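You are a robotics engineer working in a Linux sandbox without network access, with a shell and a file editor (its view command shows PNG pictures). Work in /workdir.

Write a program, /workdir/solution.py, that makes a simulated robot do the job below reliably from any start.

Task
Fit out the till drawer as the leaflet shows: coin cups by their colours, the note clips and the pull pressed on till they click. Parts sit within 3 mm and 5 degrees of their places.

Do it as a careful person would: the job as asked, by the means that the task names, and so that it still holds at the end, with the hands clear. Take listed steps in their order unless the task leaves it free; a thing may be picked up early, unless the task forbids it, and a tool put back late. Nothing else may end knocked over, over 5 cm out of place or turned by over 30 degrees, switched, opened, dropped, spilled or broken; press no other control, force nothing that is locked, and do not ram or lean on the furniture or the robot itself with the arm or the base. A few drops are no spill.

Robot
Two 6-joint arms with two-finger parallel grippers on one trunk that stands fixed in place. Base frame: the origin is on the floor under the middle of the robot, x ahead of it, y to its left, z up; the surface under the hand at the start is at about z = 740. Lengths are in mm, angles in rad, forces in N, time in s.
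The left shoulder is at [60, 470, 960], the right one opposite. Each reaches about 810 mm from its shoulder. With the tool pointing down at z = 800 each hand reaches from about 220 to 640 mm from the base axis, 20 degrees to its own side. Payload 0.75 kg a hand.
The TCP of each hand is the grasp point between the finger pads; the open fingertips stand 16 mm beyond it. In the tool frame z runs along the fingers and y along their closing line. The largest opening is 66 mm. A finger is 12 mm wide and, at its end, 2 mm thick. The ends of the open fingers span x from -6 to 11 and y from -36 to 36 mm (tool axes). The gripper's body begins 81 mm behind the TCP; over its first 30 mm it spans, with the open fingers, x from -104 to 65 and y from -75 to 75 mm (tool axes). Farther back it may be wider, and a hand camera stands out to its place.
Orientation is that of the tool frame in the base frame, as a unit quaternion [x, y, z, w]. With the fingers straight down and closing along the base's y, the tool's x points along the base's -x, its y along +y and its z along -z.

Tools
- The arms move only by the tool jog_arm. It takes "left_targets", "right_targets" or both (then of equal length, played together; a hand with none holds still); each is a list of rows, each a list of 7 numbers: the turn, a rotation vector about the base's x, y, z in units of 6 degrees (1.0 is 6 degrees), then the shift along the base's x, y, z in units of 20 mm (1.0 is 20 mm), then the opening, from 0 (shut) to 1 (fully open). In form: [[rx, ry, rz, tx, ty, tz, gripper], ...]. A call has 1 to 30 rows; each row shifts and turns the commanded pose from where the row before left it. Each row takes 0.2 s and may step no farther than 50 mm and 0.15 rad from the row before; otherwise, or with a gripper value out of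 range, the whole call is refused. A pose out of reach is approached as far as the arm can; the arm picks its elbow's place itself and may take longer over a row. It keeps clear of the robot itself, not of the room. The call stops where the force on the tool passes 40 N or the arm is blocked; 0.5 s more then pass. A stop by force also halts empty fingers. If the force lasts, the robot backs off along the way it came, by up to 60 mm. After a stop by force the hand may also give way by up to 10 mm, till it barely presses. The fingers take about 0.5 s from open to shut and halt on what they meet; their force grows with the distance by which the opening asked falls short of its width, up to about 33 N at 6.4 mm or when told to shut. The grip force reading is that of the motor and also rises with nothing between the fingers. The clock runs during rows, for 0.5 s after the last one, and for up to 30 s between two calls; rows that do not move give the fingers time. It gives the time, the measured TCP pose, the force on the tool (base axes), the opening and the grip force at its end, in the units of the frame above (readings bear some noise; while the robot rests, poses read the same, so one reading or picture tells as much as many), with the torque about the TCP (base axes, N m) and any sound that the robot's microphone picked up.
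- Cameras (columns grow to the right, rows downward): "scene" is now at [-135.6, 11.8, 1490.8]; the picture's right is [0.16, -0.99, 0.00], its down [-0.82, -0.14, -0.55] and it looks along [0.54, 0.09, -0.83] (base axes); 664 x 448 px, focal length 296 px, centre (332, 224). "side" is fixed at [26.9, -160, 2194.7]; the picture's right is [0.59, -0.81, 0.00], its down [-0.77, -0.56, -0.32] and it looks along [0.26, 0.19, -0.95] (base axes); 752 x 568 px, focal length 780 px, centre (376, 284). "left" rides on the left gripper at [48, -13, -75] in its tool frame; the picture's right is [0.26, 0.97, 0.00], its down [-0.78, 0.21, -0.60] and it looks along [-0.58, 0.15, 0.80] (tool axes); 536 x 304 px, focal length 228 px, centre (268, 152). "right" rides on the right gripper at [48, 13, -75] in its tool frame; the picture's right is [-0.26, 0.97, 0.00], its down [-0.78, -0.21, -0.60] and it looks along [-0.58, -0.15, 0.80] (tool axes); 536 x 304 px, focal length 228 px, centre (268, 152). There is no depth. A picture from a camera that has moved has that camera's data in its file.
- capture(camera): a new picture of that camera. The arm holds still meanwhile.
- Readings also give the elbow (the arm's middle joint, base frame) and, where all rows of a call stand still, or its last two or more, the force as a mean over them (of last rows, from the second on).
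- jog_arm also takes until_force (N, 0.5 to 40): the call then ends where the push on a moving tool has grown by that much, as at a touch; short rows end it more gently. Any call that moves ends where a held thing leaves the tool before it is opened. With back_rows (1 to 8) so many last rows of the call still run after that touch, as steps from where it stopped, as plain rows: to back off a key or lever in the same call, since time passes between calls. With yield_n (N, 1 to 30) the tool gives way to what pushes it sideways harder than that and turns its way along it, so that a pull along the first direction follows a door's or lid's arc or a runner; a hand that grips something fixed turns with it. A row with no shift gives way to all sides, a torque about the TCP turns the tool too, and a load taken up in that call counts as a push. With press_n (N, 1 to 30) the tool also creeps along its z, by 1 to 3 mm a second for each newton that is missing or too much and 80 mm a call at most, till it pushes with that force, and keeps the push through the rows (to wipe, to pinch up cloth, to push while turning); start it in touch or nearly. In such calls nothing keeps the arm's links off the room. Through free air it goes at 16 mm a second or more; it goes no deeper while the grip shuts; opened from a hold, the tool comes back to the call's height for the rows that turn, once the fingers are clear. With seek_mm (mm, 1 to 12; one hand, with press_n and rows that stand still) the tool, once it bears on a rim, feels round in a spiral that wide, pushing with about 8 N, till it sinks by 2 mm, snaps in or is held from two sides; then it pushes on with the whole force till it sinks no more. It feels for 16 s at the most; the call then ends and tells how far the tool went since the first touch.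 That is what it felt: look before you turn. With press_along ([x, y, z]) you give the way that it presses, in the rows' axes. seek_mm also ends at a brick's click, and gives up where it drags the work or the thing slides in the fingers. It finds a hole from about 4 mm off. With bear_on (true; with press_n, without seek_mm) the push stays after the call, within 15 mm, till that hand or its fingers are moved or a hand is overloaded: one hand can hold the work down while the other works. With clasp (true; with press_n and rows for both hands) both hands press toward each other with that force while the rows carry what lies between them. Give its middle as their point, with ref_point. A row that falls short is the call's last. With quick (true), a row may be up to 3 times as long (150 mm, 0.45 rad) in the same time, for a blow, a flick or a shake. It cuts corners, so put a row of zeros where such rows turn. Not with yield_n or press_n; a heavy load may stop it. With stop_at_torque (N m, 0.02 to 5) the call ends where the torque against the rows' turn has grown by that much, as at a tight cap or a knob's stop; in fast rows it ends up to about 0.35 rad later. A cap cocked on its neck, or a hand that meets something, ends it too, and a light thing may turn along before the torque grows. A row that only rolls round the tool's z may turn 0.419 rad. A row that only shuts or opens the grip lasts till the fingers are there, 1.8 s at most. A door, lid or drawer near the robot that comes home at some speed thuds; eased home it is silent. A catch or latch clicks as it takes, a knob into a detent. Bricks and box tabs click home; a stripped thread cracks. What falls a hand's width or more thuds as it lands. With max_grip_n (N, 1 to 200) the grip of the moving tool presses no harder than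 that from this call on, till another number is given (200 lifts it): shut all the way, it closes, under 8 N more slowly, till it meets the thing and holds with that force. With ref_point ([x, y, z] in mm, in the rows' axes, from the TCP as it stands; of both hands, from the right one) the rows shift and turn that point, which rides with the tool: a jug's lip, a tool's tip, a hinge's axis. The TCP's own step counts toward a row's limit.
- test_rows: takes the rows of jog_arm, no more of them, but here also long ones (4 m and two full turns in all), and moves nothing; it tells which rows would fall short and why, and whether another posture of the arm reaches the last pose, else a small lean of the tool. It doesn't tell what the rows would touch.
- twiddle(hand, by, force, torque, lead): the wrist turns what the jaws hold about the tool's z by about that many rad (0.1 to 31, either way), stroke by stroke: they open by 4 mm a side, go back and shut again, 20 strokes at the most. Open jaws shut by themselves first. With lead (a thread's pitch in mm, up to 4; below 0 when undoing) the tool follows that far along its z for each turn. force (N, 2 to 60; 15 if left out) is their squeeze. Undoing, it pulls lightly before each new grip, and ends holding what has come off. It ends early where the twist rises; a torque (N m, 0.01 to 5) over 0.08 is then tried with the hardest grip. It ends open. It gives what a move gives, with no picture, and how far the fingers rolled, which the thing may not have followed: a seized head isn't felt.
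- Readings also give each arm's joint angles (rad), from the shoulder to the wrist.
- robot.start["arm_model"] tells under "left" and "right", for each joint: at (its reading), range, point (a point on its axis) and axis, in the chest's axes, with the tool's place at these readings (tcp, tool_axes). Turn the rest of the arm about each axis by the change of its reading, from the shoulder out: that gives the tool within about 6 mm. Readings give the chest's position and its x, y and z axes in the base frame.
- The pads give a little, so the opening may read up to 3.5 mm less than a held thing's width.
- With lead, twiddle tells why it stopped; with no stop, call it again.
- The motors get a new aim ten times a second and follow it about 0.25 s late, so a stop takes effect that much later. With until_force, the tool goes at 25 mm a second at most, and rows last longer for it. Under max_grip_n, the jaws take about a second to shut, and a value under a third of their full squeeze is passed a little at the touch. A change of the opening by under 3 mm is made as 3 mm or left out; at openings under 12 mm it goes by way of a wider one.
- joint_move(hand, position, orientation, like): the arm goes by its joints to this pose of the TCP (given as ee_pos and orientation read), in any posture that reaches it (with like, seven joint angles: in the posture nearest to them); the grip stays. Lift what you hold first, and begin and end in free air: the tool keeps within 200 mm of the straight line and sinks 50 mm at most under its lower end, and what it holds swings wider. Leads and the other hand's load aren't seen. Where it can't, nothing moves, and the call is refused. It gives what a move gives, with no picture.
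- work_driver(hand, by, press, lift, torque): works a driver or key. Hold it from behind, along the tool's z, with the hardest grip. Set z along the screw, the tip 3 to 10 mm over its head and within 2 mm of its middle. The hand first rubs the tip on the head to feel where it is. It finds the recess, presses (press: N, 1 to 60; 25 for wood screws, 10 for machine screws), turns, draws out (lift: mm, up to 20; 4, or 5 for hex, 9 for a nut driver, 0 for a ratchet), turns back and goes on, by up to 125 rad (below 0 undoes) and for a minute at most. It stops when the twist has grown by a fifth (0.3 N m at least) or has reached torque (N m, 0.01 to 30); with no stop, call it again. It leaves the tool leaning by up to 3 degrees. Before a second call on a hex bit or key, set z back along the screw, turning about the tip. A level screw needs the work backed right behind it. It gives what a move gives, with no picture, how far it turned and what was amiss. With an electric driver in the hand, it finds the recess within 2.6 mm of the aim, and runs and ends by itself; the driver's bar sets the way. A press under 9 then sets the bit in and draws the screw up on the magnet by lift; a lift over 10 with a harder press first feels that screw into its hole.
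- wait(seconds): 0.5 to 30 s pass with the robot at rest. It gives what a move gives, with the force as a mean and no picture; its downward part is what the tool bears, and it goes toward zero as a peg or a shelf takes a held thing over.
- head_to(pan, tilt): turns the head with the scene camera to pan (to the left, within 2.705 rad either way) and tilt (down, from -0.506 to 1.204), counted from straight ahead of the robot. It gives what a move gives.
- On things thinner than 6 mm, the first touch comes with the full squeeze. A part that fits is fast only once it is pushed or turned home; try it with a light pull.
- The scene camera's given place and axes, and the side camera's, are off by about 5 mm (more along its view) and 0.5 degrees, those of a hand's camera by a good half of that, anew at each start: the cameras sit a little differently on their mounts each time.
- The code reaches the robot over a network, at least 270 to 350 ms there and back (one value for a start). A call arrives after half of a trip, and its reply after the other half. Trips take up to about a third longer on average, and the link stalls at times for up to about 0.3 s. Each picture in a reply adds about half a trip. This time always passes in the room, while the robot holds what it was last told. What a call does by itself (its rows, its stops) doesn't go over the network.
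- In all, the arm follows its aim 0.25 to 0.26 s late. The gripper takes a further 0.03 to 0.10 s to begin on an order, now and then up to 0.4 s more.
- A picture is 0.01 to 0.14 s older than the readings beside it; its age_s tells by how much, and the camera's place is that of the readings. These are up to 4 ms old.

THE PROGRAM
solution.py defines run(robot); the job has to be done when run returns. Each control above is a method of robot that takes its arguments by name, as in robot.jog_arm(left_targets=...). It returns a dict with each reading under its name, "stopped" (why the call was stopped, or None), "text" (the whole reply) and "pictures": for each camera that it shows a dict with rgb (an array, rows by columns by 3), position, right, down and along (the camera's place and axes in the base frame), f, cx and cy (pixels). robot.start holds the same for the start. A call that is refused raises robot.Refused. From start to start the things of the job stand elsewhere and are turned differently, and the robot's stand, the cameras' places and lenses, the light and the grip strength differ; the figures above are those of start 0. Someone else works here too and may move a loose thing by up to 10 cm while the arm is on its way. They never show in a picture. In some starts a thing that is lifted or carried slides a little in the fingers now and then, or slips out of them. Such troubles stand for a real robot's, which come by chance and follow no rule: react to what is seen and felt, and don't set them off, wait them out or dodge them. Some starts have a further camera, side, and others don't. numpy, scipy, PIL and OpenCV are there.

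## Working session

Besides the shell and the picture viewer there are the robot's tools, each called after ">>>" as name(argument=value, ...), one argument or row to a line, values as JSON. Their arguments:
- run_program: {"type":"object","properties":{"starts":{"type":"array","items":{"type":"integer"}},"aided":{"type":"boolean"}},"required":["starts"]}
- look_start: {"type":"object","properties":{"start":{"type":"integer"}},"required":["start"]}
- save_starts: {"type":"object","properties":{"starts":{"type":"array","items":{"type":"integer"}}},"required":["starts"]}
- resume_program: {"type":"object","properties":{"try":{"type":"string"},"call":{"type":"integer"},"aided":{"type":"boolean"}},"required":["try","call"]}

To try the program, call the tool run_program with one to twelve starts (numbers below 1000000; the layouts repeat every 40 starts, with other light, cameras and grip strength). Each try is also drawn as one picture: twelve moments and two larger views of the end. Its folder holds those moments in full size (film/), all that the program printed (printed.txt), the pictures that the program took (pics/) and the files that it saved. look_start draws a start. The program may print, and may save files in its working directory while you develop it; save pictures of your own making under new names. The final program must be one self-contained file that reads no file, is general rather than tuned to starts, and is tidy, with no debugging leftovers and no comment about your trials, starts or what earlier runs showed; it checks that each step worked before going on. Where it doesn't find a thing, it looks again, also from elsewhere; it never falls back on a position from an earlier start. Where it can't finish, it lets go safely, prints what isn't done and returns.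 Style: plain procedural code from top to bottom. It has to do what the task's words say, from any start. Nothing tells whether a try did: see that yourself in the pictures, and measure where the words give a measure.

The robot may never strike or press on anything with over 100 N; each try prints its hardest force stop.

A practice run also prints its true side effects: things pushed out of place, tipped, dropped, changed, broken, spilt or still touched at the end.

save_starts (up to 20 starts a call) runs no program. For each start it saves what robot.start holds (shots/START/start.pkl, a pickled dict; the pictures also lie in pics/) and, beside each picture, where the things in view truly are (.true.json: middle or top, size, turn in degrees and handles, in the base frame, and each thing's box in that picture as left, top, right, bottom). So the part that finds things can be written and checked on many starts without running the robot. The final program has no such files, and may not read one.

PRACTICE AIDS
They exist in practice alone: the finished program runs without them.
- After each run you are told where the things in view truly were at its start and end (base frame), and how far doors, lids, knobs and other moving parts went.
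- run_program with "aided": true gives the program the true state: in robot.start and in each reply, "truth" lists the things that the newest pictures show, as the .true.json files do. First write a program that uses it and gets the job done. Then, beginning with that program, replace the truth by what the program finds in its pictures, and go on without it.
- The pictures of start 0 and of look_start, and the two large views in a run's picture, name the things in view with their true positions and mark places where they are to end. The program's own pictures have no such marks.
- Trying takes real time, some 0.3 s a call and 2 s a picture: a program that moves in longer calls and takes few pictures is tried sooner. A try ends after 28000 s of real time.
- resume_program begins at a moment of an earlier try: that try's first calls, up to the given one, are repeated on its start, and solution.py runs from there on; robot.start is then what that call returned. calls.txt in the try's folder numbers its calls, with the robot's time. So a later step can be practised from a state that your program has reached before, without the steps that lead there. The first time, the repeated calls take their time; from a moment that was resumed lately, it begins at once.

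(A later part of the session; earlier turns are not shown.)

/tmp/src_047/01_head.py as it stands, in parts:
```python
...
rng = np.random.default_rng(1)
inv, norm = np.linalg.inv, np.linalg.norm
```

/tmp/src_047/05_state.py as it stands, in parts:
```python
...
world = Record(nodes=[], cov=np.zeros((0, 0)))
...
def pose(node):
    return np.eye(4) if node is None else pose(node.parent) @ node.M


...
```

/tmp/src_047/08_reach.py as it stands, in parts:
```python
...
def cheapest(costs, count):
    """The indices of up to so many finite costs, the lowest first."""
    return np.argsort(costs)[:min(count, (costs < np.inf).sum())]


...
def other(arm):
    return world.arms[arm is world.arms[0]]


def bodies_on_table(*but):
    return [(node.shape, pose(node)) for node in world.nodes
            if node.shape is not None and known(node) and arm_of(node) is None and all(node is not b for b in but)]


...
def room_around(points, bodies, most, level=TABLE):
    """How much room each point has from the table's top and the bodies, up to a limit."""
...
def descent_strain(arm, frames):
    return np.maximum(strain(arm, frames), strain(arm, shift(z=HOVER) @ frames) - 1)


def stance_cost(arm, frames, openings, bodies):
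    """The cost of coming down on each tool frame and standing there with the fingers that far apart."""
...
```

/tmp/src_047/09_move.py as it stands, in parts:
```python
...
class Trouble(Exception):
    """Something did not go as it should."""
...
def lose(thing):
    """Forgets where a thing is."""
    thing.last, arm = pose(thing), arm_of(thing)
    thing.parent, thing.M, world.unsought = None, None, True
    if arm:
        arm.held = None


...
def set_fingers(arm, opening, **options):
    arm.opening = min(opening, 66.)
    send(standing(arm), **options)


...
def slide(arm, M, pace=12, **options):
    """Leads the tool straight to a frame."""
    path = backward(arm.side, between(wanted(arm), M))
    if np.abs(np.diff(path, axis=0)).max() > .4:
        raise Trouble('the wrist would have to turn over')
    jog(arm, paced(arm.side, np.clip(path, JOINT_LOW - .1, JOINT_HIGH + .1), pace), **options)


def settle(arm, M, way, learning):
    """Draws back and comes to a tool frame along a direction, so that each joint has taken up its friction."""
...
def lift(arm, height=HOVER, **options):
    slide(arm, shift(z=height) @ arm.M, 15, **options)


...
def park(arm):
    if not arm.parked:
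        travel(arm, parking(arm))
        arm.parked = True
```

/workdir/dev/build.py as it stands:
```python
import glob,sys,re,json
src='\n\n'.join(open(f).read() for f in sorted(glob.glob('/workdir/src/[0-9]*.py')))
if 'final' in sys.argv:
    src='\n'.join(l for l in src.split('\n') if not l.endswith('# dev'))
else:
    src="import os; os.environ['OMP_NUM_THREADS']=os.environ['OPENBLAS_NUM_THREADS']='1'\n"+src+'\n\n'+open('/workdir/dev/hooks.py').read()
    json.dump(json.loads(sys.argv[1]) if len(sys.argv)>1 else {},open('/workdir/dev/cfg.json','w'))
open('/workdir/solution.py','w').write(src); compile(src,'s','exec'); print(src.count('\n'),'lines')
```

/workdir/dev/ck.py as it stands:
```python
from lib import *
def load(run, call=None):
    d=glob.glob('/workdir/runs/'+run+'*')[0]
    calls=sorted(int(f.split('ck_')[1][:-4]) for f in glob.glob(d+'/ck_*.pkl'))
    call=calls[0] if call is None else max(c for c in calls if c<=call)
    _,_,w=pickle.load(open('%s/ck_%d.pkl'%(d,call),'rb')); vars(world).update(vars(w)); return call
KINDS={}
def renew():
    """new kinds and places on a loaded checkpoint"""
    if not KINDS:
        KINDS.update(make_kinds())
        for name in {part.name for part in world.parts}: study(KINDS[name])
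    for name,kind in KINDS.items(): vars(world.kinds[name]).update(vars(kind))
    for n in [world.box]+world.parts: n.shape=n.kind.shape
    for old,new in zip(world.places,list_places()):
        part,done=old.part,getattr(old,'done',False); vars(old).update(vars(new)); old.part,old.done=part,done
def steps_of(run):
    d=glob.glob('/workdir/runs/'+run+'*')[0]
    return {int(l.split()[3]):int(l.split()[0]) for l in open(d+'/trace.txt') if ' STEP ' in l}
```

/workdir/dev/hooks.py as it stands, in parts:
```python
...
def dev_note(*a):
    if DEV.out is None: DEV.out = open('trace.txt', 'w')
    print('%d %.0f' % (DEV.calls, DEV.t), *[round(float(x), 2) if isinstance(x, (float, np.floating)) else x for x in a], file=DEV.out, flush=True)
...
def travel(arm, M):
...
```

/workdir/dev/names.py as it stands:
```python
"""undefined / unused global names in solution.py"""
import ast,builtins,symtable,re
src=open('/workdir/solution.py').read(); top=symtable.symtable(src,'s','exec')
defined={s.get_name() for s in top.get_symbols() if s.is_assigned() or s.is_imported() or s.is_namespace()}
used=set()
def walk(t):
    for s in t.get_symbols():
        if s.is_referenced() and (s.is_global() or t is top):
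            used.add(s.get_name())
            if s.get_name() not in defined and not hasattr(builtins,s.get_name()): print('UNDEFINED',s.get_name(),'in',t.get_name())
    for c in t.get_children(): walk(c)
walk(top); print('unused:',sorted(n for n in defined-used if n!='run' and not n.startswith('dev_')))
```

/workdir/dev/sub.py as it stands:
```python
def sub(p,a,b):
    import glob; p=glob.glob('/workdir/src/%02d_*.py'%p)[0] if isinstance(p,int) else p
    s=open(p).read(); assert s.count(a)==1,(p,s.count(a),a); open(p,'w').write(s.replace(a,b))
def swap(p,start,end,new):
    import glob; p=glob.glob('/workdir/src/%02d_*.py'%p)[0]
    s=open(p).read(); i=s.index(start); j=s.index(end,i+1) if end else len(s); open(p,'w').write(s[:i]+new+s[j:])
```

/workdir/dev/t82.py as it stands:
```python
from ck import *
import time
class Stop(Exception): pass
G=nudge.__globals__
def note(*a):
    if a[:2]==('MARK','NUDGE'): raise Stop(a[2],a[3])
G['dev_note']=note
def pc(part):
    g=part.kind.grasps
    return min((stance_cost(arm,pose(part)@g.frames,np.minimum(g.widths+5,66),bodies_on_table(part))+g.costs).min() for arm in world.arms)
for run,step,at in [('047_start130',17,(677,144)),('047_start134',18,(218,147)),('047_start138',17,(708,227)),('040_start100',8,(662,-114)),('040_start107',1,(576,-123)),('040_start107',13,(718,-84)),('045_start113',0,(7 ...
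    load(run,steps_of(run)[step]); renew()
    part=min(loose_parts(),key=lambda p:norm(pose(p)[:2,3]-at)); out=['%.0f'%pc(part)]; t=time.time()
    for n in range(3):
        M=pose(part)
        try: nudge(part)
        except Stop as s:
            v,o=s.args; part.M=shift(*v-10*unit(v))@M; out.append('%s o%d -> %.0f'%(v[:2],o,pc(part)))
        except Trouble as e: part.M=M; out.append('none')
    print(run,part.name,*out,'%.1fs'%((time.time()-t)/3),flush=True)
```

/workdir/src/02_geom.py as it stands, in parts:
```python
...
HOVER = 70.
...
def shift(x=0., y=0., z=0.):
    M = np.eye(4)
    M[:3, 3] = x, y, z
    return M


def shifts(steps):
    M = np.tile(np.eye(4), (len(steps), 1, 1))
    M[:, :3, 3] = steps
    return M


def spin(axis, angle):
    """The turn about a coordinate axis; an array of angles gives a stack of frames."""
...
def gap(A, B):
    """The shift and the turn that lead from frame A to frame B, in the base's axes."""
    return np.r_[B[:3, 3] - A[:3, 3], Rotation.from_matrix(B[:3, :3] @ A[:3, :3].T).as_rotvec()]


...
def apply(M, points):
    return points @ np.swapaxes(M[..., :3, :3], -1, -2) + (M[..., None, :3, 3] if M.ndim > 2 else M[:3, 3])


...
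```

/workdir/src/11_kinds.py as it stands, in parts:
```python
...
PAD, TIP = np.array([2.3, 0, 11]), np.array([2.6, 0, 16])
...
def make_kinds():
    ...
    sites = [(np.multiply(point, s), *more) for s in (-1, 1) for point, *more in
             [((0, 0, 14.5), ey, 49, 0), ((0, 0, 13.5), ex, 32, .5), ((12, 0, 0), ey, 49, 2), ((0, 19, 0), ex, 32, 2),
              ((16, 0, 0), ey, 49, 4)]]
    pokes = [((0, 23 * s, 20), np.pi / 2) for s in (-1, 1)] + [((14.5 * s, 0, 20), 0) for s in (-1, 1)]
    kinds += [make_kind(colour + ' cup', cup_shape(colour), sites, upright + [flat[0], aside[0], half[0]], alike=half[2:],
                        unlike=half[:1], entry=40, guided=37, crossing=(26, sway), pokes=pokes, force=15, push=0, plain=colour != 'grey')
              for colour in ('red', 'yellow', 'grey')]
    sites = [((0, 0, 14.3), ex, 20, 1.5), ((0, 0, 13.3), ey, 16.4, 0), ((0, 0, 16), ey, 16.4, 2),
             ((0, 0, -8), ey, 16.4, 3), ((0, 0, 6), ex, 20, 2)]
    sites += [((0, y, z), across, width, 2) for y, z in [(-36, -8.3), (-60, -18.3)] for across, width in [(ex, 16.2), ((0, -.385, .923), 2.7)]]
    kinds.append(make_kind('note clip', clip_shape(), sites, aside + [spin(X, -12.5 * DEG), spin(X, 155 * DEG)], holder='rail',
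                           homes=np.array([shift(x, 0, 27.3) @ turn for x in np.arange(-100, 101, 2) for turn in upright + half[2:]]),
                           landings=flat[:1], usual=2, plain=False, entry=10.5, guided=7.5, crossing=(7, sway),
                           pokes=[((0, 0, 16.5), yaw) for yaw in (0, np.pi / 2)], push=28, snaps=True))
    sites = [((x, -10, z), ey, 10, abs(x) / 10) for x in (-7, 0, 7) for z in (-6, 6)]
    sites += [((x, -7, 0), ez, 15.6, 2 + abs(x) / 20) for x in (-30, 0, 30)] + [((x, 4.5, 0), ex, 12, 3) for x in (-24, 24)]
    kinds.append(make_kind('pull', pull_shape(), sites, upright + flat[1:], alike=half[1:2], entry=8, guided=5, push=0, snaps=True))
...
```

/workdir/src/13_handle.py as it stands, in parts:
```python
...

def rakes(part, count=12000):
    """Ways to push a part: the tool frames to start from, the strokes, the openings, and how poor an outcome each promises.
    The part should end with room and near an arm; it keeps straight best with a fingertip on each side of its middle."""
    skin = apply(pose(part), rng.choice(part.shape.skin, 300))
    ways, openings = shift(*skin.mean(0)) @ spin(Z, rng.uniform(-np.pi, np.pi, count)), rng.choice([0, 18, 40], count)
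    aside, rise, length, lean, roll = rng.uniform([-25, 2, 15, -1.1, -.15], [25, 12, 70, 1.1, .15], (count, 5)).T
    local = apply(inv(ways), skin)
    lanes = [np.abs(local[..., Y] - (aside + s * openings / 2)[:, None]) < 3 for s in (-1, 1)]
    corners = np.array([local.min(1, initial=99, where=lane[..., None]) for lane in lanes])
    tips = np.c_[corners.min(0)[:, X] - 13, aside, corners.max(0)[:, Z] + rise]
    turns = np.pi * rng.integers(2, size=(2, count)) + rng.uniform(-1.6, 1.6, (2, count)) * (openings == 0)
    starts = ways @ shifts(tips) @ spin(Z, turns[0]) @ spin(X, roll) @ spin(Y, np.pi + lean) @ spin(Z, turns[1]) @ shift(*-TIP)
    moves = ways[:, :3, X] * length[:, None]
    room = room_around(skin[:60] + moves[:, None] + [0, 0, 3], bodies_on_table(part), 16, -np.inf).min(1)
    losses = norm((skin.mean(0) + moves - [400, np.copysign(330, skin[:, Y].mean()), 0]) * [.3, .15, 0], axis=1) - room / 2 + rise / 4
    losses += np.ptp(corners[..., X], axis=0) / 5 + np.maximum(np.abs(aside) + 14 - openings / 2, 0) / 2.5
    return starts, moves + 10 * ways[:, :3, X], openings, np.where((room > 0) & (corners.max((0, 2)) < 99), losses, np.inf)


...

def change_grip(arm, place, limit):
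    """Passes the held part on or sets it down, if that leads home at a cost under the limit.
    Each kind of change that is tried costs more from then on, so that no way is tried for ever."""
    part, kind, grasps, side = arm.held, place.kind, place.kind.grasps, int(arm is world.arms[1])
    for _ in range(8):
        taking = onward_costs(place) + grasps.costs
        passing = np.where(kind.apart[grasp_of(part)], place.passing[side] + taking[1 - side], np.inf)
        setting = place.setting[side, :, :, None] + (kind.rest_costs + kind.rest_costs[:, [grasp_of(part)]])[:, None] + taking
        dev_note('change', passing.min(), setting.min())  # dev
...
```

```bash
cd /workdir/dev && grep -n "inner" ../src/03_solid.py; python3 - <<'E'
from sub import *
swap(13,"def rakes(part","def change_grip",'''def plan_nudge(arm, part, count=12000):
    """The best way for the arm to shift a part toward more room and nearer to an arm.
    It drags the part by a pinch that need not be square, or else pushes it with shut fingers."""
    skin, others = apply(pose(part), part.shape.skin), bodies_on_table(part)
    middle, touches, openings = skin.mean(0), rng.choice(apply(pose(part), part.shape.inner), count), rng.choice([0., 25, 45, 66], count)
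    yaw, roll, lean, heading, length = rng.uniform([-np.pi, -.35, -1, -np.pi, 20], [np.pi, .35, 1, np.pi, 90], (count, 5)).T
    starts = shifts(touches) @ spin(Z, yaw) @ spin(X, roll) @ spin(Y, np.pi + lean) @ shift(*-PAD)
    able = np.flatnonzero(descent_strain(arm, starts) < np.inf)[:900]
    able = np.resize(able[stance_cost(arm, starts[able], 0, others) < np.inf], count)
    ways, pushes = spin(Z, heading)[:, :3, X], openings == 0
    moves, run_ups = ways * length[:, None], ways * (pushes * rng.uniform(8, 25, count))[:, None]
    starts, ends = shifts(-run_ups) @ starts[able], shifts(moves) @ starts[able]
    room = room_around(rng.choice(skin, 80) + moves[:, None] + [0, 0, 3], others, 20, -np.inf).min(1)
    passage = room_around(rng.choice(skin, 80) + moves[:, None] * rng.random((80, 1)) + [0, 0, 3], others, 0, -np.inf).min(1)
    losses = norm((middle + moves - [400, np.copysign(330, middle[Y]), 0]) * [.2, .12, 0], axis=1) - room / 2 + 4 * np.abs(roll[able])
    losses += np.abs(np.cross(touches[able] - middle, ways)[:, Z]) / np.where(pushes, 3, 30) + 6 * pushes + touches[able, Z] / 5
    losses[(room < 0) | (passage < -1.5)] = np.inf
    best = cheapest(descent_strain(arm, starts) + descent_strain(arm, ends) + losses, 900)
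    costs = losses[best] + stance_cost(arm, starts[best], openings[best], bodies_on_table()) + stance_cost(arm, ends[best], openings[best], others)
    return [(costs[k], arm, starts[best[k]], ends[best[k]], openings[best[k]]) for k in cheapest(costs, 1)]


def nudge(part):
    """Shifts a part that cannot be taken where it lies."""
    choices = [choice for arm in world.arms for choice in plan_nudge(arm, part)]
    if not choices:
        lose(part)
        raise Trouble('the %s can be neither taken nor shifted' % part.name)
    _, arm, start, end, opening = min(choices, key=lambda choice: choice[0])
    dev_note('MARK', 'NUDGE', gap(start, end)[:3].round(), opening)  # dev
    park(other(arm))
    arm.opening = opening
    travel(arm, shift(z=HOVER) @ start)
    slide(arm, shift(z=25) @ start)
    settle(arm, shift(z=18) @ start, -np.eye(3)[Z], 1)
    lose(part)
    slide(arm, start, 5, learning=0)
    set_fingers(arm, 0, max_grip_n=10)
    slide(arm, shift(z=2 * (opening > 0)) @ end, 5, learning=0)
    set_fingers(arm, opening)
    lift(arm)


''')
sub(11,"((0, 0, -8), ey, 16.4, 3), ((0, 0, 6), ex, 20, 2)]","((0, 0, -8), ey, 16.4, 3), ((0, 0, 6), ex, 20, 2), ((0, 5, 3), ez, 27, 4)]")
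E
sed -i 's/v-10\*unit(v)/v/; s/,(.040_start100.,8,(662,-114))//; s/,(.040_start107.,13,(718,-84))//; s/,(.044_start118.,18,(754,-230))//' t82.py; python3 t82.py
```

```text
99:    inner = points + rng.uniform(.15, .8, (len(rows), 1)) * (middles - points)
102:                  outward=-unit((ring * inside[..., None]).sum(0))[real], inner=inner[real], low=low, high=high,
109:    added = dict(corners=more.corners + offset, points=more.points + offset, inner=more.inner + offset,
047_start130 note clip 8 [-39.  56.] o66 -> 4 [ 2. 64.] o66 -> 3 [-18.  88.] o25 -> 2 4.9s
047_start134 pull 5 [15. 73.] o25 -> 4 [66. 60.] o25 -> 0 [87. 16.] o25 -> 0 5.7s
047_start138 note clip 7 [-81.   2.] o45 -> 5 [-28.  83.] o45 -> 1 [-89.   1.] o66 -> 0 4.8s
040_start107 long divider inf none none none 4.7s
045_start113 note clip inf [ 0. 23.] o66 -> inf [ 1. 85.] o66 -> inf [-45.  78.] o45 -> 5 4.5s
045_start113 note clip inf [-74.   9.] o66 -> 2 [-40.  -4.] o45 -> 0 [-47.  77.] o66 -> 0 4.5s
```

```bash
cd /workdir/dev && python3 - <<'E'
from sub import *
sub(13,"    losses[(room < 0) | (passage < -1.5)] = np.inf\n","    losses += np.where(room > 0, -room / 2 - 3 * passage, np.inf)\n")
sub(13,", axis=1) - room / 2 + 4 * np.abs(roll[able])",", axis=1) + 4 * np.abs(roll[able])")
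E
python3 t82.py; python3 names.py; sed -i 's/^    if CFG.get(.rekind.):$/    if CFG.get("rekind"):\n        for old, new in zip(world.places, list_places()): vars(old).update({**vars(new), "part": old.part, "done": old.done, "mate": new.mate and world.places[old.number - 1]})/' hooks.py; grep -n -A3 'rekind' hooks.py; cd ..; python3 dev/build.py '{"limit":700,"fails":1}'
```

```text
047_start130 note clip 8 [-39.  56.] o66 -> 4 [ 2. 64.] o66 -> 3 [-18.  88.] o25 -> 2 4.7s
047_start134 pull 5 [15. 73.] o25 -> 4 [66. 60.] o25 -> 0 [87. 16.] o25 -> 0 5.5s
047_start138 note clip 7 [-81.   2.] o45 -> 5 [-28.  83.] o45 -> 1 [-89.   1.] o66 -> 0 4.7s
040_start107 long divider inf none none none 4.9s
045_start113 note clip inf [ 0. 23.] o66 -> inf [ 1. 85.] o66 -> inf [-45.  78.] o45 -> 5 4.6s
045_start113 note clip inf [-74.   9.] o66 -> 2 [-40.  -4.] o45 -> 0 [-47.  77.] o66 -> 0 4.7s
unused: ['glob', 'sys']
57:    if CFG.get("rekind"):
58-        for old, new in zip(world.places, list_places()): vars(old).update({**vars(new), "part": old.part, "done": old.done, "mate": new.mate and world.places[old.number - 1]})
59-        for name, kind in make_kinds().items(): vars(world.kinds[name]).update(vars(kind))
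60-        for n in [world.box] + world.parts: n.shape = n.kind.shape; n.inspected = False
2748 lines
```

>>> run_program(
  starts=[124,126,130,134,137,140,141,142,143,153],
  aided=true,
)

```text
start 124: the program ran to its end; ended at 2213 s after 1092 calls; force stops 0; side effects: none; picture: runs/048_start124/film.png
truly, at the start (base frame, mm): till drawer box middle [547.0, -42.0, 767.0], turned -92.0 degrees; long divider middle [513.0, -280.0, 757.0], turned -2.0 degrees; long divider middle [512.0, -318.0, 757.0], turned -2.0 degrees; short divider middle [510.0, -356.0, 757.0], turned -2.0 degrees; short divider middle [509.0, -394.0, 757.0], turned -2.0 degrees; short divider middle [508.0, -432.0, 757.0], turned -2.0 degrees; oak front middle [515.0, -237.0, 767.0], turned 178.0 degrees; coin cup middle [529.0, 330.0, 760.0], turned -1.0 degrees; coin cup middle [434.0, 523.0, 760.0], turned 153.0 degrees; coin cup middle [466.0, 194.0, 760.0], turned -179.0 degrees; coin cup middle [397.0, 278.0, 760.0], turned -18.0 degrees; coin cup middle [619.0, 493.0, 760.0], turned 9.0 degrees; coin cup middle [454.0, 441.0, 760.0], turned -34.0 degrees; coin cup middle [405.0, 164.0, 760.0], turned -97.0 degrees; coin cup middle [470.0, 265.0, 760.0], turned -104.0 degrees; brass pull middle [383.0, 45.0, 748.0], turned -91.0 degrees
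truly, at the end (base frame, mm): till drawer box middle [484.0, 6.0, 767.0], turned -105.0 degrees; long divider middle [459.0, 13.0, 761.0], turned 75.0 degrees; long divider middle [405.0, 28.0, 761.0], turned 75.0 degrees; short divider middle [508.0, 74.0, 761.0], turned -15.0 degrees; short divider middle [489.0, 5.0, 761.0], turned -15.0 degrees; short divider middle [470.0, -64.0, 761.0], turned -15.0 degrees; oak front middle [382.0, 34.0, 771.0], turned -105.0 degrees; coin cup middle [465.0, 140.0, 768.0], turned -105.0 degrees; coin cup middle [456.0, 109.0, 768.0], turned 75.0 degrees; coin cup middle [446.0, 71.0, 768.0], turned 74.0 degrees; coin cup middle [437.0, 40.0, 768.0], turned 74.0 degrees; coin cup middle [418.0, -29.0, 768.0], turned -105.0 degrees; coin cup middle [427.0, 2.0, 768.0], turned 75.0 degrees; coin cup middle [399.0, -100.0, 768.0], turned -105.0 degrees; coin cup middle [408.0, -68.0, 768.0], turned -105.0 degrees; brass pull middle [369.0, 37.0, 771.0], turned -105.0 degrees
SURVEY t=146 b 5 d 6 d 6 d 6 d? 6 d 6 f? 5 c 5 c 4 c 4 c 3 c 5 c 4 c 3 c 3 p 3 unknown: []
0:479 1:576 2:736 3:830 4:919 5:1003 6:1076 7:1148 8:1232 9:1338 10:1450 11:1536 12:1619 13:1695 14:1807 15:1923 16:2024 17:2117 18:2204

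start 126: the program ran to its end; ended at 2220 s after 1127 calls; force stops 0; side effects: none; picture: runs/048_start126/film.png
truly, at the start (base frame, mm): till drawer box middle [462.0, -25.0, 767.0], turned -88.0 degrees; long divider middle [452.0, -248.0, 757.0], turned 1.0 degrees; long divider middle [453.0, -286.0, 757.0], turned 1.0 degrees; short divider middle [454.0, -324.0, 757.0], turned 1.0 degrees; short divider middle [455.0, -362.0, 757.0], turned 1.0 degrees; short divider middle [455.0, -400.0, 757.0], turned 1.0 degrees; oak front middle [452.0, -205.0, 767.0], turned -179.0 degrees; coin cup middle [435.0, 403.0, 760.0], turned -94.0 degrees; coin cup middle [349.0, 541.0, 760.0], turned -159.0 degrees; coin cup middle [290.0, 109.0, 760.0], turned -93.0 degrees; coin cup middle [292.0, 292.0, 760.0], turned -103.0 degrees; coin cup middle [538.0, 479.0, 760.0], turned 84.0 degrees; coin cup middle [339.0, 405.0, 760.0], turned 153.0 degrees; coin cup middle [369.0, 205.0, 760.0], turned 57.0 degrees; coin cup middle [398.0, 290.0, 760.0], turned 76.0 degrees; brass pull middle [292.0, 35.0, 748.0], turned -84.0 degrees
truly, at the end (base frame, mm): till drawer box middle [473.0, 6.0, 767.0], turned -80.0 degrees; long divider middle [448.0, 2.0, 761.0], turned 100.0 degrees; long divider middle [393.0, -8.0, 761.0], turned 100.0 degrees; short divider middle [466.0, 78.0, 761.0], turned 10.0 degrees; short divider middle [478.0, 7.0, 761.0], turned 10.0 degrees; short divider middle [491.0, -64.0, 761.0], turned 10.0 degrees; oak front middle [369.0, -12.0, 771.0], turned -80.0 degrees; coin cup middle [405.0, 87.0, 768.0], turned -80.0 degrees; coin cup middle [399.0, 119.0, 768.0], turned 100.0 degrees; coin cup middle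 [411.0, 48.0, 768.0], turned 100.0 degrees; coin cup middle [424.0, -22.0, 768.0], turned 100.0 degrees; coin cup middle [430.0, -55.0, 768.0], turned 100.0 degrees; coin cup middle [417.0, 17.0, 768.0], turned 100.0 degrees; coin cup middle [437.0, -94.0, 768.0], turned 100.0 degrees; coin cup middle [443.0, -126.0, 768.0], turned 100.0 degrees; brass pull middle [357.0, -14.0, 771.0], turned -80.0 degrees
SURVEY t=139 b 1 d 1 d 2 d? 1 d 1 d? 1 f? 1 c 2 c 2 c 1 c 1 c 2 c 1 c 1 c 1 p 1 unknown: []
0:260 1:327 2:578 3:662 4:746 5:821 6:955 7:1029 8:1189 9:1263 10:1432 11:1530 12:1695 13:1798 14:1868 15:1941 16:2036 17:2127 18:2210

start 130: the program ran to its end; ended at 2065 s after 1010 calls; force stops 0; side effects: none; picture: runs/048_start130/film.png
truly, at the start (base frame, mm): till drawer box middle [481.0, -107.0, 767.0], turned -16.0 degrees; long divider middle [390.0, -330.0, 757.0], turned -5.0 degrees; long divider middle [386.0, -368.0, 757.0], turned -5.0 degrees; short divider middle [383.0, -406.0, 757.0], turned -5.0 degrees; short divider middle [395.0, -445.0, 757.0], turned -5.0 degrees; short divider middle [376.0, -481.0, 757.0], turned -5.0 degrees; oak front middle [394.0, -287.0, 767.0], turned 175.0 degrees; coin cup middle [392.0, 320.0, 760.0], turned -120.0 degrees; coin cup middle [320.0, 463.0, 760.0], turned 90.0 degrees; coin cup middle [454.0, 95.0, 760.0], turned 17.0 degrees; coin cup middle [383.0, 112.0, 760.0], turned -122.0 degrees; coin cup middle [396.0, 425.0, 760.0], turned 75.0 degrees; coin cup middle [308.0, 223.0, 760.0], turned -64.0 degrees; coin cup middle [282.0, 132.0, 760.0], turned -134.0 degrees; coin cup middle [424.0, 208.0, 760.0], turned -112.0 degrees; brass pull middle [274.0, 30.0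, 748.0], turned -76.0 degrees
truly, at the end (base frame, mm): till drawer box middle [436.0, -1.0, 767.0], turned -31.0 degrees; long divider middle [394.0, -70.0, 761.0], turned -31.0 degrees; long divider middle [423.0, -22.0, 761.0], turned 149.0 degrees; short divider middle [501.0, -33.0, 761.0], turned 59.0 degrees; short divider middle [377.0, 41.0, 761.0], turned 59.0 degrees; short divider middle [439.0, 4.0, 761.0], turned 59.0 degrees; oak front middle [382.0, -91.0, 771.0], turned -31.0 degrees; coin cup middle [330.0, 1.0, 768.0], turned 149.0 degrees; coin cup middle [363.0, -19.0, 768.0], turned 149.0 degrees; coin cup middle [302.0, 18.0, 768.0], turned -31.0 degrees; coin cup middle [453.0, -73.0, 768.0], turned -31.0 degrees; coin cup middle [425.0, -56.0, 768.0], turned -31.0 degrees; coin cup middle [392.0, -36.0, 768.0], turned 149.0 degrees; coin cup middle [515.0, -111.0, 768.0], turned -31.0 degrees; coin cup middle [488.0, -94.0, 768.0], turned -31.0 degrees; brass pull middle [376.0, -102.0, 771.0], turned -31.0 degrees
SURVEY t=173 b 3 d 4 d 5 d? 5 d? 5 d 5 f 4 c 3 c 2 c 3 c 3 c 2 c 3 c 2 c 2 p 2 unknown: []
0:353 1:420 2:502 3:583 4:674 5:740 6:817 7:890 8:965 9:1040 10:1235 11:1363 12:1470 13:1551 14:1610 15:1678 16:1788 17:1980 18:2054

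start 134: the program ran to its end; ended at 2056 s after 1036 calls; force stops 0; side effects: none; picture: runs/048_start134/film.png
truly, at the start (base frame, mm): till drawer box middle [399.0, 43.0, 767.0], turned -85.0 degrees; long divider middle [378.0, -203.0, 757.0], turned 0.0 degrees; long divider middle [379.0, -241.0, 757.0], turned 0.0 degrees; short divider middle [379.0, -279.0, 757.0], turned 0.0 degrees; short divider middle [379.0, -317.0, 757.0], turned 0.0 degrees; short divider middle [379.0, -355.0, 757.0], turned 0.0 degrees; oak front middle [378.0, -160.0, 767.0], turned -180.0 degrees; coin cup middle [320.0, 431.0, 760.0], turned -136.0 degrees; coin cup middle [293.0, 539.0, 760.0], turned -147.0 degrees; coin cup middle [351.0, 242.0, 760.0], turned 110.0 degrees; coin cup middle [261.0, 351.0, 760.0], turned 29.0 degrees; coin cup middle [360.0, 540.0, 760.0], turned -91.0 degrees; coin cup middle [231.0, 426.0, 760.0], turned -17.0 degrees; coin cup middle [272.0, 251.0, 760.0], turned -106.0 degrees; coin cup middle [346.0, 315.0, 760.0], turned -99.0 degrees; brass pull middle [216.0, 148.0, 748.0], turned -93.0 degrees
truly, at the end (base frame, mm): till drawer box middle [425.0, 73.0, 767.0], turned -66.0 degrees; long divider middle [351.0, 40.0, 761.0], turned 114.0 degrees; long divider middle [402.0, 63.0, 761.0], turned -66.0 degrees; short divider middle [430.0, 76.0, 761.0], turned 24.0 degrees; short divider middle [401.0, 142.0, 761.0], turned 24.0 degrees; short divider middle [459.0, 10.0, 761.0], turned 24.0 degrees; oak front middle [329.0, 31.0, 771.0], turned -66.0 degrees; coin cup middle [354.0, 100.0, 768.0], turned 114.0 degrees; coin cup middle [325.0, 165.0, 768.0], turned 114.0 degrees; coin cup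 middle [338.0, 136.0, 768.0], turned 114.0 degrees; coin cup middle [368.0, 70.0, 768.0], turned -66.0 degrees; coin cup middle [384.0, 34.0, 768.0], turned 114.0 degrees; coin cup middle [397.0, 4.0, 768.0], turned 113.0 degrees; coin cup middle [413.0, -32.0, 768.0], turned -66.0 degrees; coin cup middle [426.0, -62.0, 768.0], turned -66.0 degrees; brass pull middle [317.0, 26.0, 771.0], turned -66.0 degrees
SURVEY t=151 b 2 d 3 d 4 d? 6 d 3 d 4 f 3 c 2 c 1 c 2 c 2 c 1 c 2 c 2 c 2 p 2 unknown: []
0:241 1:333 2:415 3:509 4:596 5:669 6:744 7:811 8:883 9:954 10:1025 11:1117 12:1197 13:1272 14:1324 15:1376 16:1496 17:1792 18:2046

start 137: the program ran to its end; ended at 1795 s after 880 calls; force stops 0; side effects: none; picture: runs/048_start137/film.png
truly, at the start (base frame, mm): till drawer box middle [443.0, 4.0, 767.0], turned -90.0 degrees; long divider middle [386.0, -243.0, 757.0], turned -7.0 degrees; long divider middle [381.0, -281.0, 757.0], turned -7.0 degrees; short divider middle [377.0, -319.0, 757.0], turned -7.0 degrees; short divider middle [372.0, -356.0, 757.0], turned -7.0 degrees; short divider middle [368.0, -394.0, 757.0], turned -7.0 degrees; oak front middle [391.0, -200.0, 767.0], turned 173.0 degrees; coin cup middle [420.0, 400.0, 760.0], turned -122.0 degrees; coin cup middle [296.0, 449.0, 760.0], turned -24.0 degrees; coin cup middle [406.0, 225.0, 760.0], turned -125.0 degrees; coin cup middle [302.0, 305.0, 760.0], turned -105.0 degrees; coin cup middle [399.0, 497.0, 760.0], turned 116.0 degrees; coin cup middle [317.0, 369.0, 760.0], turned -69.0 degrees; coin cup middle [295.0, 227.0, 760.0], turned -87.0 degrees; coin cup middle [442.0, 336.0, 760.0], turned -95.0 degrees; brass pull middle [261.0, 72.0, 748.0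], turned -99.0 degrees
truly, at the end (base frame, mm): till drawer box middle [464.0, 19.0, 767.0], turned -71.0 degrees; long divider middle [387.0, -7.0, 761.0], turned 109.0 degrees; long divider middle [440.0, 11.0, 761.0], turned -71.0 degrees; short divider middle [445.0, 89.0, 761.0], turned 19.0 degrees; short divider middle [469.0, 21.0, 761.0], turned 19.0 degrees; short divider middle [493.0, -47.0, 761.0], turned 19.0 degrees; oak front middle [365.0, -15.0, 771.0], turned -71.0 degrees; coin cup middle [383.0, 89.0, 768.0], turned 109.0 degrees; coin cup middle [372.0, 119.0, 768.0], turned -71.0 degrees; coin cup middle [396.0, 52.0, 768.0], turned -71.0 degrees; coin cup middle [430.0, -47.0, 768.0], turned 109.0 degrees; coin cup middle [420.0, -17.0, 768.0], turned 109.0 degrees; coin cup middle [406.0, 21.0, 768.0], turned -71.0 degrees; coin cup middle [454.0, -116.0, 768.0], turned -71.0 degrees; coin cup middle [444.0, -85.0, 768.0], turned 109.0 degrees; brass pull middle [352.0, -20.0, 771.0], turned -71.0 degrees
SURVEY t=136 b 3 d 3 d 2 d? 3 d? 4 d 4 f 3 c 5 c 6 c 4 c 4 c 6 c 5 c 4 c 5 p 3 unknown: []
0:234 1:310 2:410 3:505 4:629 5:701 6:785 7:860 8:940 9:1014 10:1085 11:1202 12:1322 13:1421 14:1482 15:1540 16:1605 17:1711 18:1785

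start 140: the program ran to its end; ended at 2446 s after 1205 calls; force stops 0; side effects: none; picture: runs/048_start140/film.png
truly, at the start (base frame, mm): till drawer box middle [421.0, -21.0, 767.0], turned -89.0 degrees; long divider middle [400.0, -268.0, 757.0], turned 4.0 degrees; long divider middle [402.0, -305.0, 757.0], turned 4.0 degrees; short divider middle [405.0, -343.0, 757.0], turned 4.0 degrees; short divider middle [408.0, -381.0, 757.0], turned 4.0 degrees; short divider middle [411.0, -419.0, 757.0], turned 4.0 degrees; oak front middle [396.0, -225.0, 767.0], turned -176.0 degrees; coin cup middle [199.0, 264.0, 760.0], turned 6.0 degrees; coin cup middle [261.0, 450.0, 760.0], turned -14.0 degrees; coin cup middle [341.0, 175.0, 760.0], turned -86.0 degrees; coin cup middle [342.0, 325.0, 760.0], turned -46.0 degrees; coin cup middle [327.0, 414.0, 760.0], turned 3.0 degrees; coin cup middle [269.0, 285.0, 760.0], turned -61.0 degrees; coin cup middle [229.0, 75.0, 760.0], turned -57.0 degrees; coin cup middle [444.0, 279.0, 760.0], turned -79.0 degrees; brass pull middle [249.0, -86.0, 748.0], turned -64.0 degrees
truly, at the end (base frame, mm): till drawer box middle [427.0, -10.0, 767.0], turned -81.0 degrees; long divider middle [347.0, -23.0, 761.0], turned 99.0 degrees; long divider middle [402.0, -14.0, 761.0], turned 99.0 degrees; short divider middle [421.0, 62.0, 761.0], turned 9.0 degrees; short divider middle [444.0, -80.0, 761.0], turned 9.0 degrees; short divider middle [433.0, -9.0, 761.0], turned 9.0 degrees; oak front middle [323.0, -27.0, 771.0], turned -81.0 degrees; coin cup middle [366.0, 33.0, 768.0], turned 99.0 degrees; coin cup middle [359.0, 72.0, 768.0], turned -81.0 degrees; coin cup middle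 [354.0, 104.0, 768.0], turned -81.0 degrees; coin cup middle [371.0, 1.0, 768.0], turned -81.0 degrees; coin cup middle [377.0, -38.0, 768.0], turned 99.0 degrees; coin cup middle [382.0, -70.0, 768.0], turned 99.0 degrees; coin cup middle [389.0, -109.0, 768.0], turned 99.0 degrees; coin cup middle [394.0, -141.0, 768.0], turned -81.0 degrees; brass pull middle [310.0, -29.0, 771.0], turned -81.0 degrees
SURVEY t=293 b 4 d 4 d 3 d 3 d 3 d 3 f 3 c 69 c 6 c 5 c 4 c 5 c 5 c 4 c 5 p 4 unknown: []
0:432 1:490 2:618 3:718 4:798 5:880 6:991 7:1058 8:1321 9:1398 10:1497 11:1783 12:1875 13:1996 14:2060 15:2154 16:2245 17:2345 18:2436

start 141: the program ran to its end; ended at 2370 s after 1190 calls; force stops 0; side effects: none; picture: runs/048_start141/film.png
truly, at the start (base frame, mm): till drawer box middle [401.0, -113.0, 767.0], turned -101.0 degrees; long divider middle [353.0, -359.0, 757.0], turned -6.0 degrees; long divider middle [349.0, -397.0, 757.0], turned -6.0 degrees; short divider middle [345.0, -435.0, 757.0], turned -6.0 degrees; short divider middle [341.0, -473.0, 757.0], turned -6.0 degrees; short divider middle [337.0, -511.0, 757.0], turned -6.0 degrees; oak front middle [357.0, -317.0, 767.0], turned 174.0 degrees; coin cup middle [371.0, 251.0, 760.0], turned -77.0 degrees; coin cup middle [365.0, 319.0, 760.0], turned -102.0 degrees; coin cup middle [485.0, 107.0, 760.0], turned -16.0 degrees; coin cup middle [288.0, 195.0, 760.0], turned -127.0 degrees; coin cup middle [450.0, 385.0, 760.0], turned -89.0 degrees; coin cup middle [286.0, 307.0, 760.0], turned -70.0 degrees; coin cup middle [252.0, 119.0, 760.0], turned -68.0 degrees; coin cup middle [381.0, 139.0, 760.0], turned -82.0 degrees; brass pull middle [233.0, -74.0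, 748.0], turned -81.0 degrees
truly, at the end (base frame, mm): till drawer box middle [411.0, -114.0, 767.0], turned -101.0 degrees; long divider middle [332.0, -99.0, 761.0], turned 79.0 degrees; long divider middle [387.0, -109.0, 761.0], turned 79.0 degrees; short divider middle [417.0, -115.0, 761.0], turned -11.0 degrees; short divider middle [403.0, -186.0, 761.0], turned -11.0 degrees; short divider middle [431.0, -44.0, 761.0], turned -11.0 degrees; oak front middle [308.0, -94.0, 771.0], turned -101.0 degrees; coin cup middle [383.0, 18.0, 768.0], turned -101.0 degrees; coin cup middle [376.0, -13.0, 768.0], turned -101.0 degrees; coin cup middle [369.0, -52.0, 768.0], turned -101.0 degrees; coin cup middle [349.0, -155.0, 768.0], turned 79.0 degrees; coin cup middle [356.0, -123.0, 768.0], turned 79.0 degrees; coin cup middle [363.0, -84.0, 768.0], turned 79.0 degrees; coin cup middle [336.0, -226.0, 768.0], turned 79.0 degrees; coin cup middle [342.0, -194.0, 768.0], turned 79.0 degrees; brass pull middle [295.0, -92.0, 771.0], turned 79.0 degrees
SURVEY t=139 b 2 d 2 d 2 d? 2 d? 2 d 2 f 1 c 4 c 5 c 3 c 5 c 5 c 5 c 4 c 4 p 2 unknown: []
0:222 1:291 2:438 3:537 4:629 5:703 6:784 7:905 8:1092 9:1190 10:1405 11:1509 12:1585 13:1700 14:1781 15:1884 16:2082 17:2162 18:2360

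start 142: the program ran to its end; ended at 2059 s after 1046 calls; force stops 0; side effects: none; picture: runs/048_start142/film.png
truly, at the start (base frame, mm): till drawer box middle [486.0, 1.0, 767.0], turned -84.0 degrees; long divider middle [402.0, -231.0, 757.0], turned -3.0 degrees; long divider middle [412.0, -270.0, 757.0], turned -2.0 degrees; short divider middle [399.0, -307.0, 757.0], turned -3.0 degrees; short divider middle [397.0, -345.0, 757.0], turned -3.0 degrees; short divider middle [396.0, -383.0, 757.0], turned -3.0 degrees; oak front middle [404.0, -189.0, 767.0], turned 177.0 degrees; coin cup middle [371.0, 388.0, 760.0], turned 2.0 degrees; coin cup middle [302.0, 449.0, 760.0], turned -90.0 degrees; coin cup middle [415.0, 249.0, 760.0], turned -91.0 degrees; coin cup middle [272.0, 308.0, 760.0], turned -105.0 degrees; coin cup middle [530.0, 491.0, 760.0], turned 92.0 degrees; coin cup middle [307.0, 378.0, 760.0], turned -96.0 degrees; coin cup middle [287.0, 136.0, 760.0], turned -87.0 degrees; coin cup middle [354.0, 258.0, 760.0], turned 165.0 degrees; brass pull middle [284.0, 11.0, 748.0], turned -75.0 degrees
truly, at the end (base frame, mm): till drawer box middle [458.0, 52.0, 767.0], turned -66.0 degrees; long divider middle [384.0, 19.0, 761.0], turned 114.0 degrees; long divider middle [435.0, 42.0, 761.0], turned 114.0 degrees; short divider middle [433.0, 120.0, 761.0], turned 24.0 degrees; short divider middle [463.0, 54.0, 761.0], turned 24.0 degrees; short divider middle [492.0, -11.0, 761.0], turned 24.0 degrees; oak front middle [362.0, 9.0, 771.0], turned -66.0 degrees; coin cup middle [358.0, 144.0, 768.0], turned -66.0 degrees; coin cup middle [387.0, 78.0, 768.0], turned -66.0 degrees; coin cup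 middle [371.0, 115.0, 768.0], turned -66.0 degrees; coin cup middle [401.0, 49.0, 768.0], turned -66.0 degrees; coin cup middle [430.0, -17.0, 768.0], turned 114.0 degrees; coin cup middle [417.0, 13.0, 768.0], turned -66.0 degrees; coin cup middle [447.0, -53.0, 768.0], turned -66.0 degrees; coin cup middle [460.0, -84.0, 768.0], turned -66.0 degrees; brass pull middle [350.0, 4.0, 771.0], turned -66.0 degrees
SURVEY t=120 b 4 d 4 d 4 d? 4 d? 5 d? 5 f 4 c 5 c 4 c 4 c? 4 c 7 c 4 c 3 c 4 p 2 unknown: []
0:285 1:357 2:460 3:552 4:658 5:737 6:810 7:871 8:965 9:1034 10:1102 11:1182 12:1286 13:1582 14:1641 15:1693 16:1763 17:1951 18:2049

start 143: the program ran to its end; ended at 2301 s after 1116 calls; force stops 0; side effects: none; picture: runs/048_start143/film.png
truly, at the start (base frame, mm): till drawer box middle [495.0, -129.0, 767.0], turned 169.0 degrees; long divider middle [427.0, -380.0, 757.0], turned -4.0 degrees; long divider middle [424.0, -418.0, 757.0], turned -4.0 degrees; short divider middle [422.0, -456.0, 757.0], turned -4.0 degrees; short divider middle [419.0, -493.0, 757.0], turned -4.0 degrees; short divider middle [417.0, -531.0, 757.0], turned -4.0 degrees; oak front middle [430.0, -337.0, 767.0], turned 176.0 degrees; coin cup middle [434.0, 250.0, 760.0], turned -84.0 degrees; coin cup middle [357.0, 323.0, 760.0], turned 165.0 degrees; coin cup middle [431.0, 61.0, 760.0], turned -55.0 degrees; coin cup middle [320.0, 172.0, 760.0], turned -89.0 degrees; coin cup middle [456.0, 361.0, 760.0], turned -163.0 degrees; coin cup middle [352.0, 243.0, 760.0], turned -71.0 degrees; coin cup middle [311.0, 93.0, 760.0], turned 23.0 degrees; coin cup middle [425.0, 188.0, 760.0], turned -101.0 degrees; brass pull middle [291.0, -18.0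, 748.0], turned -92.0 degrees
truly, at the end (base frame, mm): till drawer box middle [440.0, -109.0, 767.0], turned 175.0 degrees; long divider middle [443.0, -84.0, 761.0], turned -5.0 degrees; long divider middle [448.0, -28.0, 761.0], turned 175.0 degrees; short divider middle [368.0, -108.0, 761.0], turned -95.0 degrees; short divider middle [440.0, -114.0, 761.0], turned -95.0 degrees; short divider middle [511.0, -121.0, 761.0], turned -95.0 degrees; oak front middle [450.0, -4.0, 771.0], turned 175.0 degrees; coin cup middle [497.0, -60.0, 768.0], turned 175.0 degrees; coin cup middle [536.0, -63.0, 768.0], turned 175.0 degrees; coin cup middle [569.0, -66.0, 768.0], turned -5.0 degrees; coin cup middle [393.0, -50.0, 768.0], turned -5.0 degrees; coin cup middle [426.0, -53.0, 768.0], turned 175.0 degrees; coin cup middle [465.0, -57.0, 768.0], turned -5.0 degrees; coin cup middle [353.0, -47.0, 768.0], turned 175.0 degrees; coin cup middle [320.0, -45.0, 768.0], turned -5.0 degrees; brass pull middle [451.0, 9.0, 771.0], turned 175.0 degrees
SURVEY t=137 b 3 d 3 d 3 d? 3 d? 2 d? 2 f? 2 c 4 c 4 c 3 c 3 c 4 c 4 c 3 c 4 p 2 unknown: []
0:262 1:369 2:457 3:552 4:645 5:724 6:845 7:1029 8:1160 9:1294 10:1543 11:1616 12:1696 13:1782 14:1879 15:1964 16:2048 17:2170 18:2290

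start 153: the program ran to its end; ended at 2863 s after 1320 calls; force stops 0; side effects: none; picture: runs/048_start153/film.png
truly, at the start (base frame, mm): till drawer box middle [613.0, -66.0, 767.0], turned 102.0 degrees; long divider middle [539.0, -322.0, 757.0], turned 0.0 degrees; long divider middle [539.0, -360.0, 757.0], turned 0.0 degrees; short divider middle [548.0, -398.0, 757.0], turned 0.0 degrees; short divider middle [539.0, -436.0, 757.0], turned 0.0 degrees; short divider middle [539.0, -474.0, 757.0], turned 0.0 degrees; oak front middle [539.0, -279.0, 767.0], turned -180.0 degrees; coin cup middle [528.0, 287.0, 760.0], turned 122.0 degrees; coin cup middle [427.0, 381.0, 760.0], turned 91.0 degrees; coin cup middle [502.0, 151.0, 760.0], turned -94.0 degrees; coin cup middle [399.0, 192.0, 760.0], turned -78.0 degrees; coin cup middle [513.0, 421.0, 760.0], turned 139.0 degrees; coin cup middle [397.0, 288.0, 760.0], turned -58.0 degrees; coin cup middle [405.0, 16.0, 760.0], turned 116.0 degrees; coin cup middle [394.0, 134.0, 760.0], turned -105.0 degrees; brass pull middle [421.0, -71.0, 748.0], turned -99.0 degrees
truly, at the end (base frame, mm): till drawer box middle [468.0, 4.0, 767.0], turned 91.0 degrees; long divider middle [549.0, 5.0, 761.0], turned 91.0 degrees; long divider middle [493.0, 5.0, 761.0], turned 91.0 degrees; short divider middle [461.0, 76.0, 761.0], turned -179.0 degrees; short divider middle [463.0, -68.0, 761.0], turned -179.0 degrees; short divider middle [462.0, 4.0, 761.0], turned -179.0 degrees; oak front middle [573.0, 5.0, 771.0], turned 91.0 degrees; coin cup middle [522.0, -118.0, 768.0], turned 91.0 degrees; coin cup middle [521.0, -47.0, 768.0], turned -89.0 degrees; coin cup middle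 [522.0, -86.0, 768.0], turned 91.0 degrees; coin cup middle [521.0, 25.0, 768.0], turned 91.0 degrees; coin cup middle [521.0, 57.0, 768.0], turned 90.0 degrees; coin cup middle [521.0, -15.0, 768.0], turned -89.0 degrees; coin cup middle [520.0, 129.0, 768.0], turned 91.0 degrees; coin cup middle [520.0, 96.0, 768.0], turned 90.0 degrees; brass pull middle [460.0, -542.0, 748.0], turned 167.0 degrees
SURVEY t=149 b 5 d 3 d 2 d? 4 d? 2 d? 2 f? 3 c 8 c 7 c 6 c 6 c 9 c 7 c 5 c 6 p 5 unknown: []
0:475 1:545 2:658 3:763 4:883 5:1027 6:1205 7:1370 8:1512 9:1594 10:1727 11:1807 12:1892 13:1963 14:2044 15:2141 16:2248 17!!:2858
```

```bash
cd /workdir && rm -rf /tmp/src_048 && cp -r src /tmp/src_048 && cd dev && python3 st.py 048 | grep '!\|STUCK\|NUDGE' | cut -c1-520
```

```text
126 2 @165 R6 a5 13/31 38/54 a3 [218]!the short divider does not go! [219]!no free spot for the short! L6 R6 a2 27/33 40/45 a5 24/29 -2/3 -0/-0 R(-0/0)
126 6 @430 L49 [440]!a part slipped out of the! c L49 a3 30/30 16/17 2/3 R(0/4) R(-0/0)
126 12 @782 L49 R49 [805]!a part slipped out of the! c [821]!the grey cup is not where! u c R49 a3 30/30 17/17 3/4 R(-0/1)
126 18 @1076 [1085]!the fingers met something on the! R10 a3 -2/-2 P12 P16 *snap 0/1 R(0/1)
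130 17 @868 [878]!the fingers met something on the! NUDGE [-41. 67. 0.] 45.0 c L2.7 R20 L16.4 a2 3/3 1/2 *snap R(0/1)
134 18 @903 L12 [914]!a part slipped out of the! u c L10 R10 a3 -1/-1 P12 P16 *snap 1/1 R(-1/1)
140 6 @437 [448]!the red cup is not where! c L49 a4 30/30 17/17 2/2 R(1/1)
140 8 @527 [527]!no way to take a red! [530]!the red cup can be neither! u u u u c L49 a3 29/29 18/18 2/4 R(-1/0)
140 11 @737 L49 a3 26/27 23/24 24/24 23/24 45/47 [790]!the yellow cup does not go! R(-1/1) a5 29/29 19/23 25/26 48/49 [835]!the yellow cup does not go! [837]!a hand cannot reach that far! R(-1/0) a4 30/31 16/17 0/2 R(-0/2)
141 7 @401 [412]!the red cup is not where! u c L49 a3 27/28 16/16 3/3 R(-1/1)
141 16 @938 [948]!the fingers met something on the! NUDGE [39. 69. 0.] 66.0 [974]!stopped in row 17 (left hand):! c L2.7 R16.4 a3 1/2 1/1 *snap R(-1/0)
142 8 @446 [455]!the red cup is not where! c L49 a3 33/33 19/19 3/4 R(0/1)
142 13 @655 L49 L49 a4 31/31 18/18 17/17 43/43 [705]!the grey cup does not go! R(-0/-0) R49 44/46 a3 33/33 15/16 2/2 R(0/1) L49 a4 31/34 17/17 4/4 R(-1/0)
142 17 @895 [904]!the fingers met something on the! NUDGE [-88. -0. 0.] 25.0 c L2.7 R20 a2 2/2 -1/2 *snap R(-2/0)
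142 18 @986 [996]!the fingers met something on the! R10 a4 -1/-0 P12 P16 P20 *snap 0/1 R(1/2)
143 10 @627 L49 a1 31/33 26/27 25/26 26/27 47/48 a2 [674]!the yellow cup does not go! L49 L49 a4 33/34 20/20 3/3 R(-2/0)
143 14 @852 [856]!the note clip is not where! c L2.7 R16.4 a1 1/2 -0/0 *snap R(-0/0)
143 17 @986 [986]!no way to take a note! [990]!the note clip can be neither! c [1005]!the fingers met something on the! L16.4 R16.4 a2 1/2 *snap -1/-1 R(-0/0)
153 -2 @65 [70]!the red cup is not where! c L49 L49 L49 L20 R10 SLID3 SLID1
153 17 @1079 SLID3 [1097]!no way to take a note! NUDGE [-4. 86. 0.] 45.0 c [1123]!the fingers met something on the! [1135]!no way to take a note! NUDGE [-15. 65. 0.] 66.0 c [1151]!no way to take a note! NUDGE [-30. 77. 0.] 45.0 c [1167]!no way to take a note! NUDGE [-3. 86. 0.] 66.0 c [1188]!no way to take a note! [1190]!the note clip can be neither! c [1198]!no way to take a note! u u u u c [1222]!no way to take a note! [1226]!the note clip can be neither! c [1234]!no way to take a note! [1236]!the note clip can b
```

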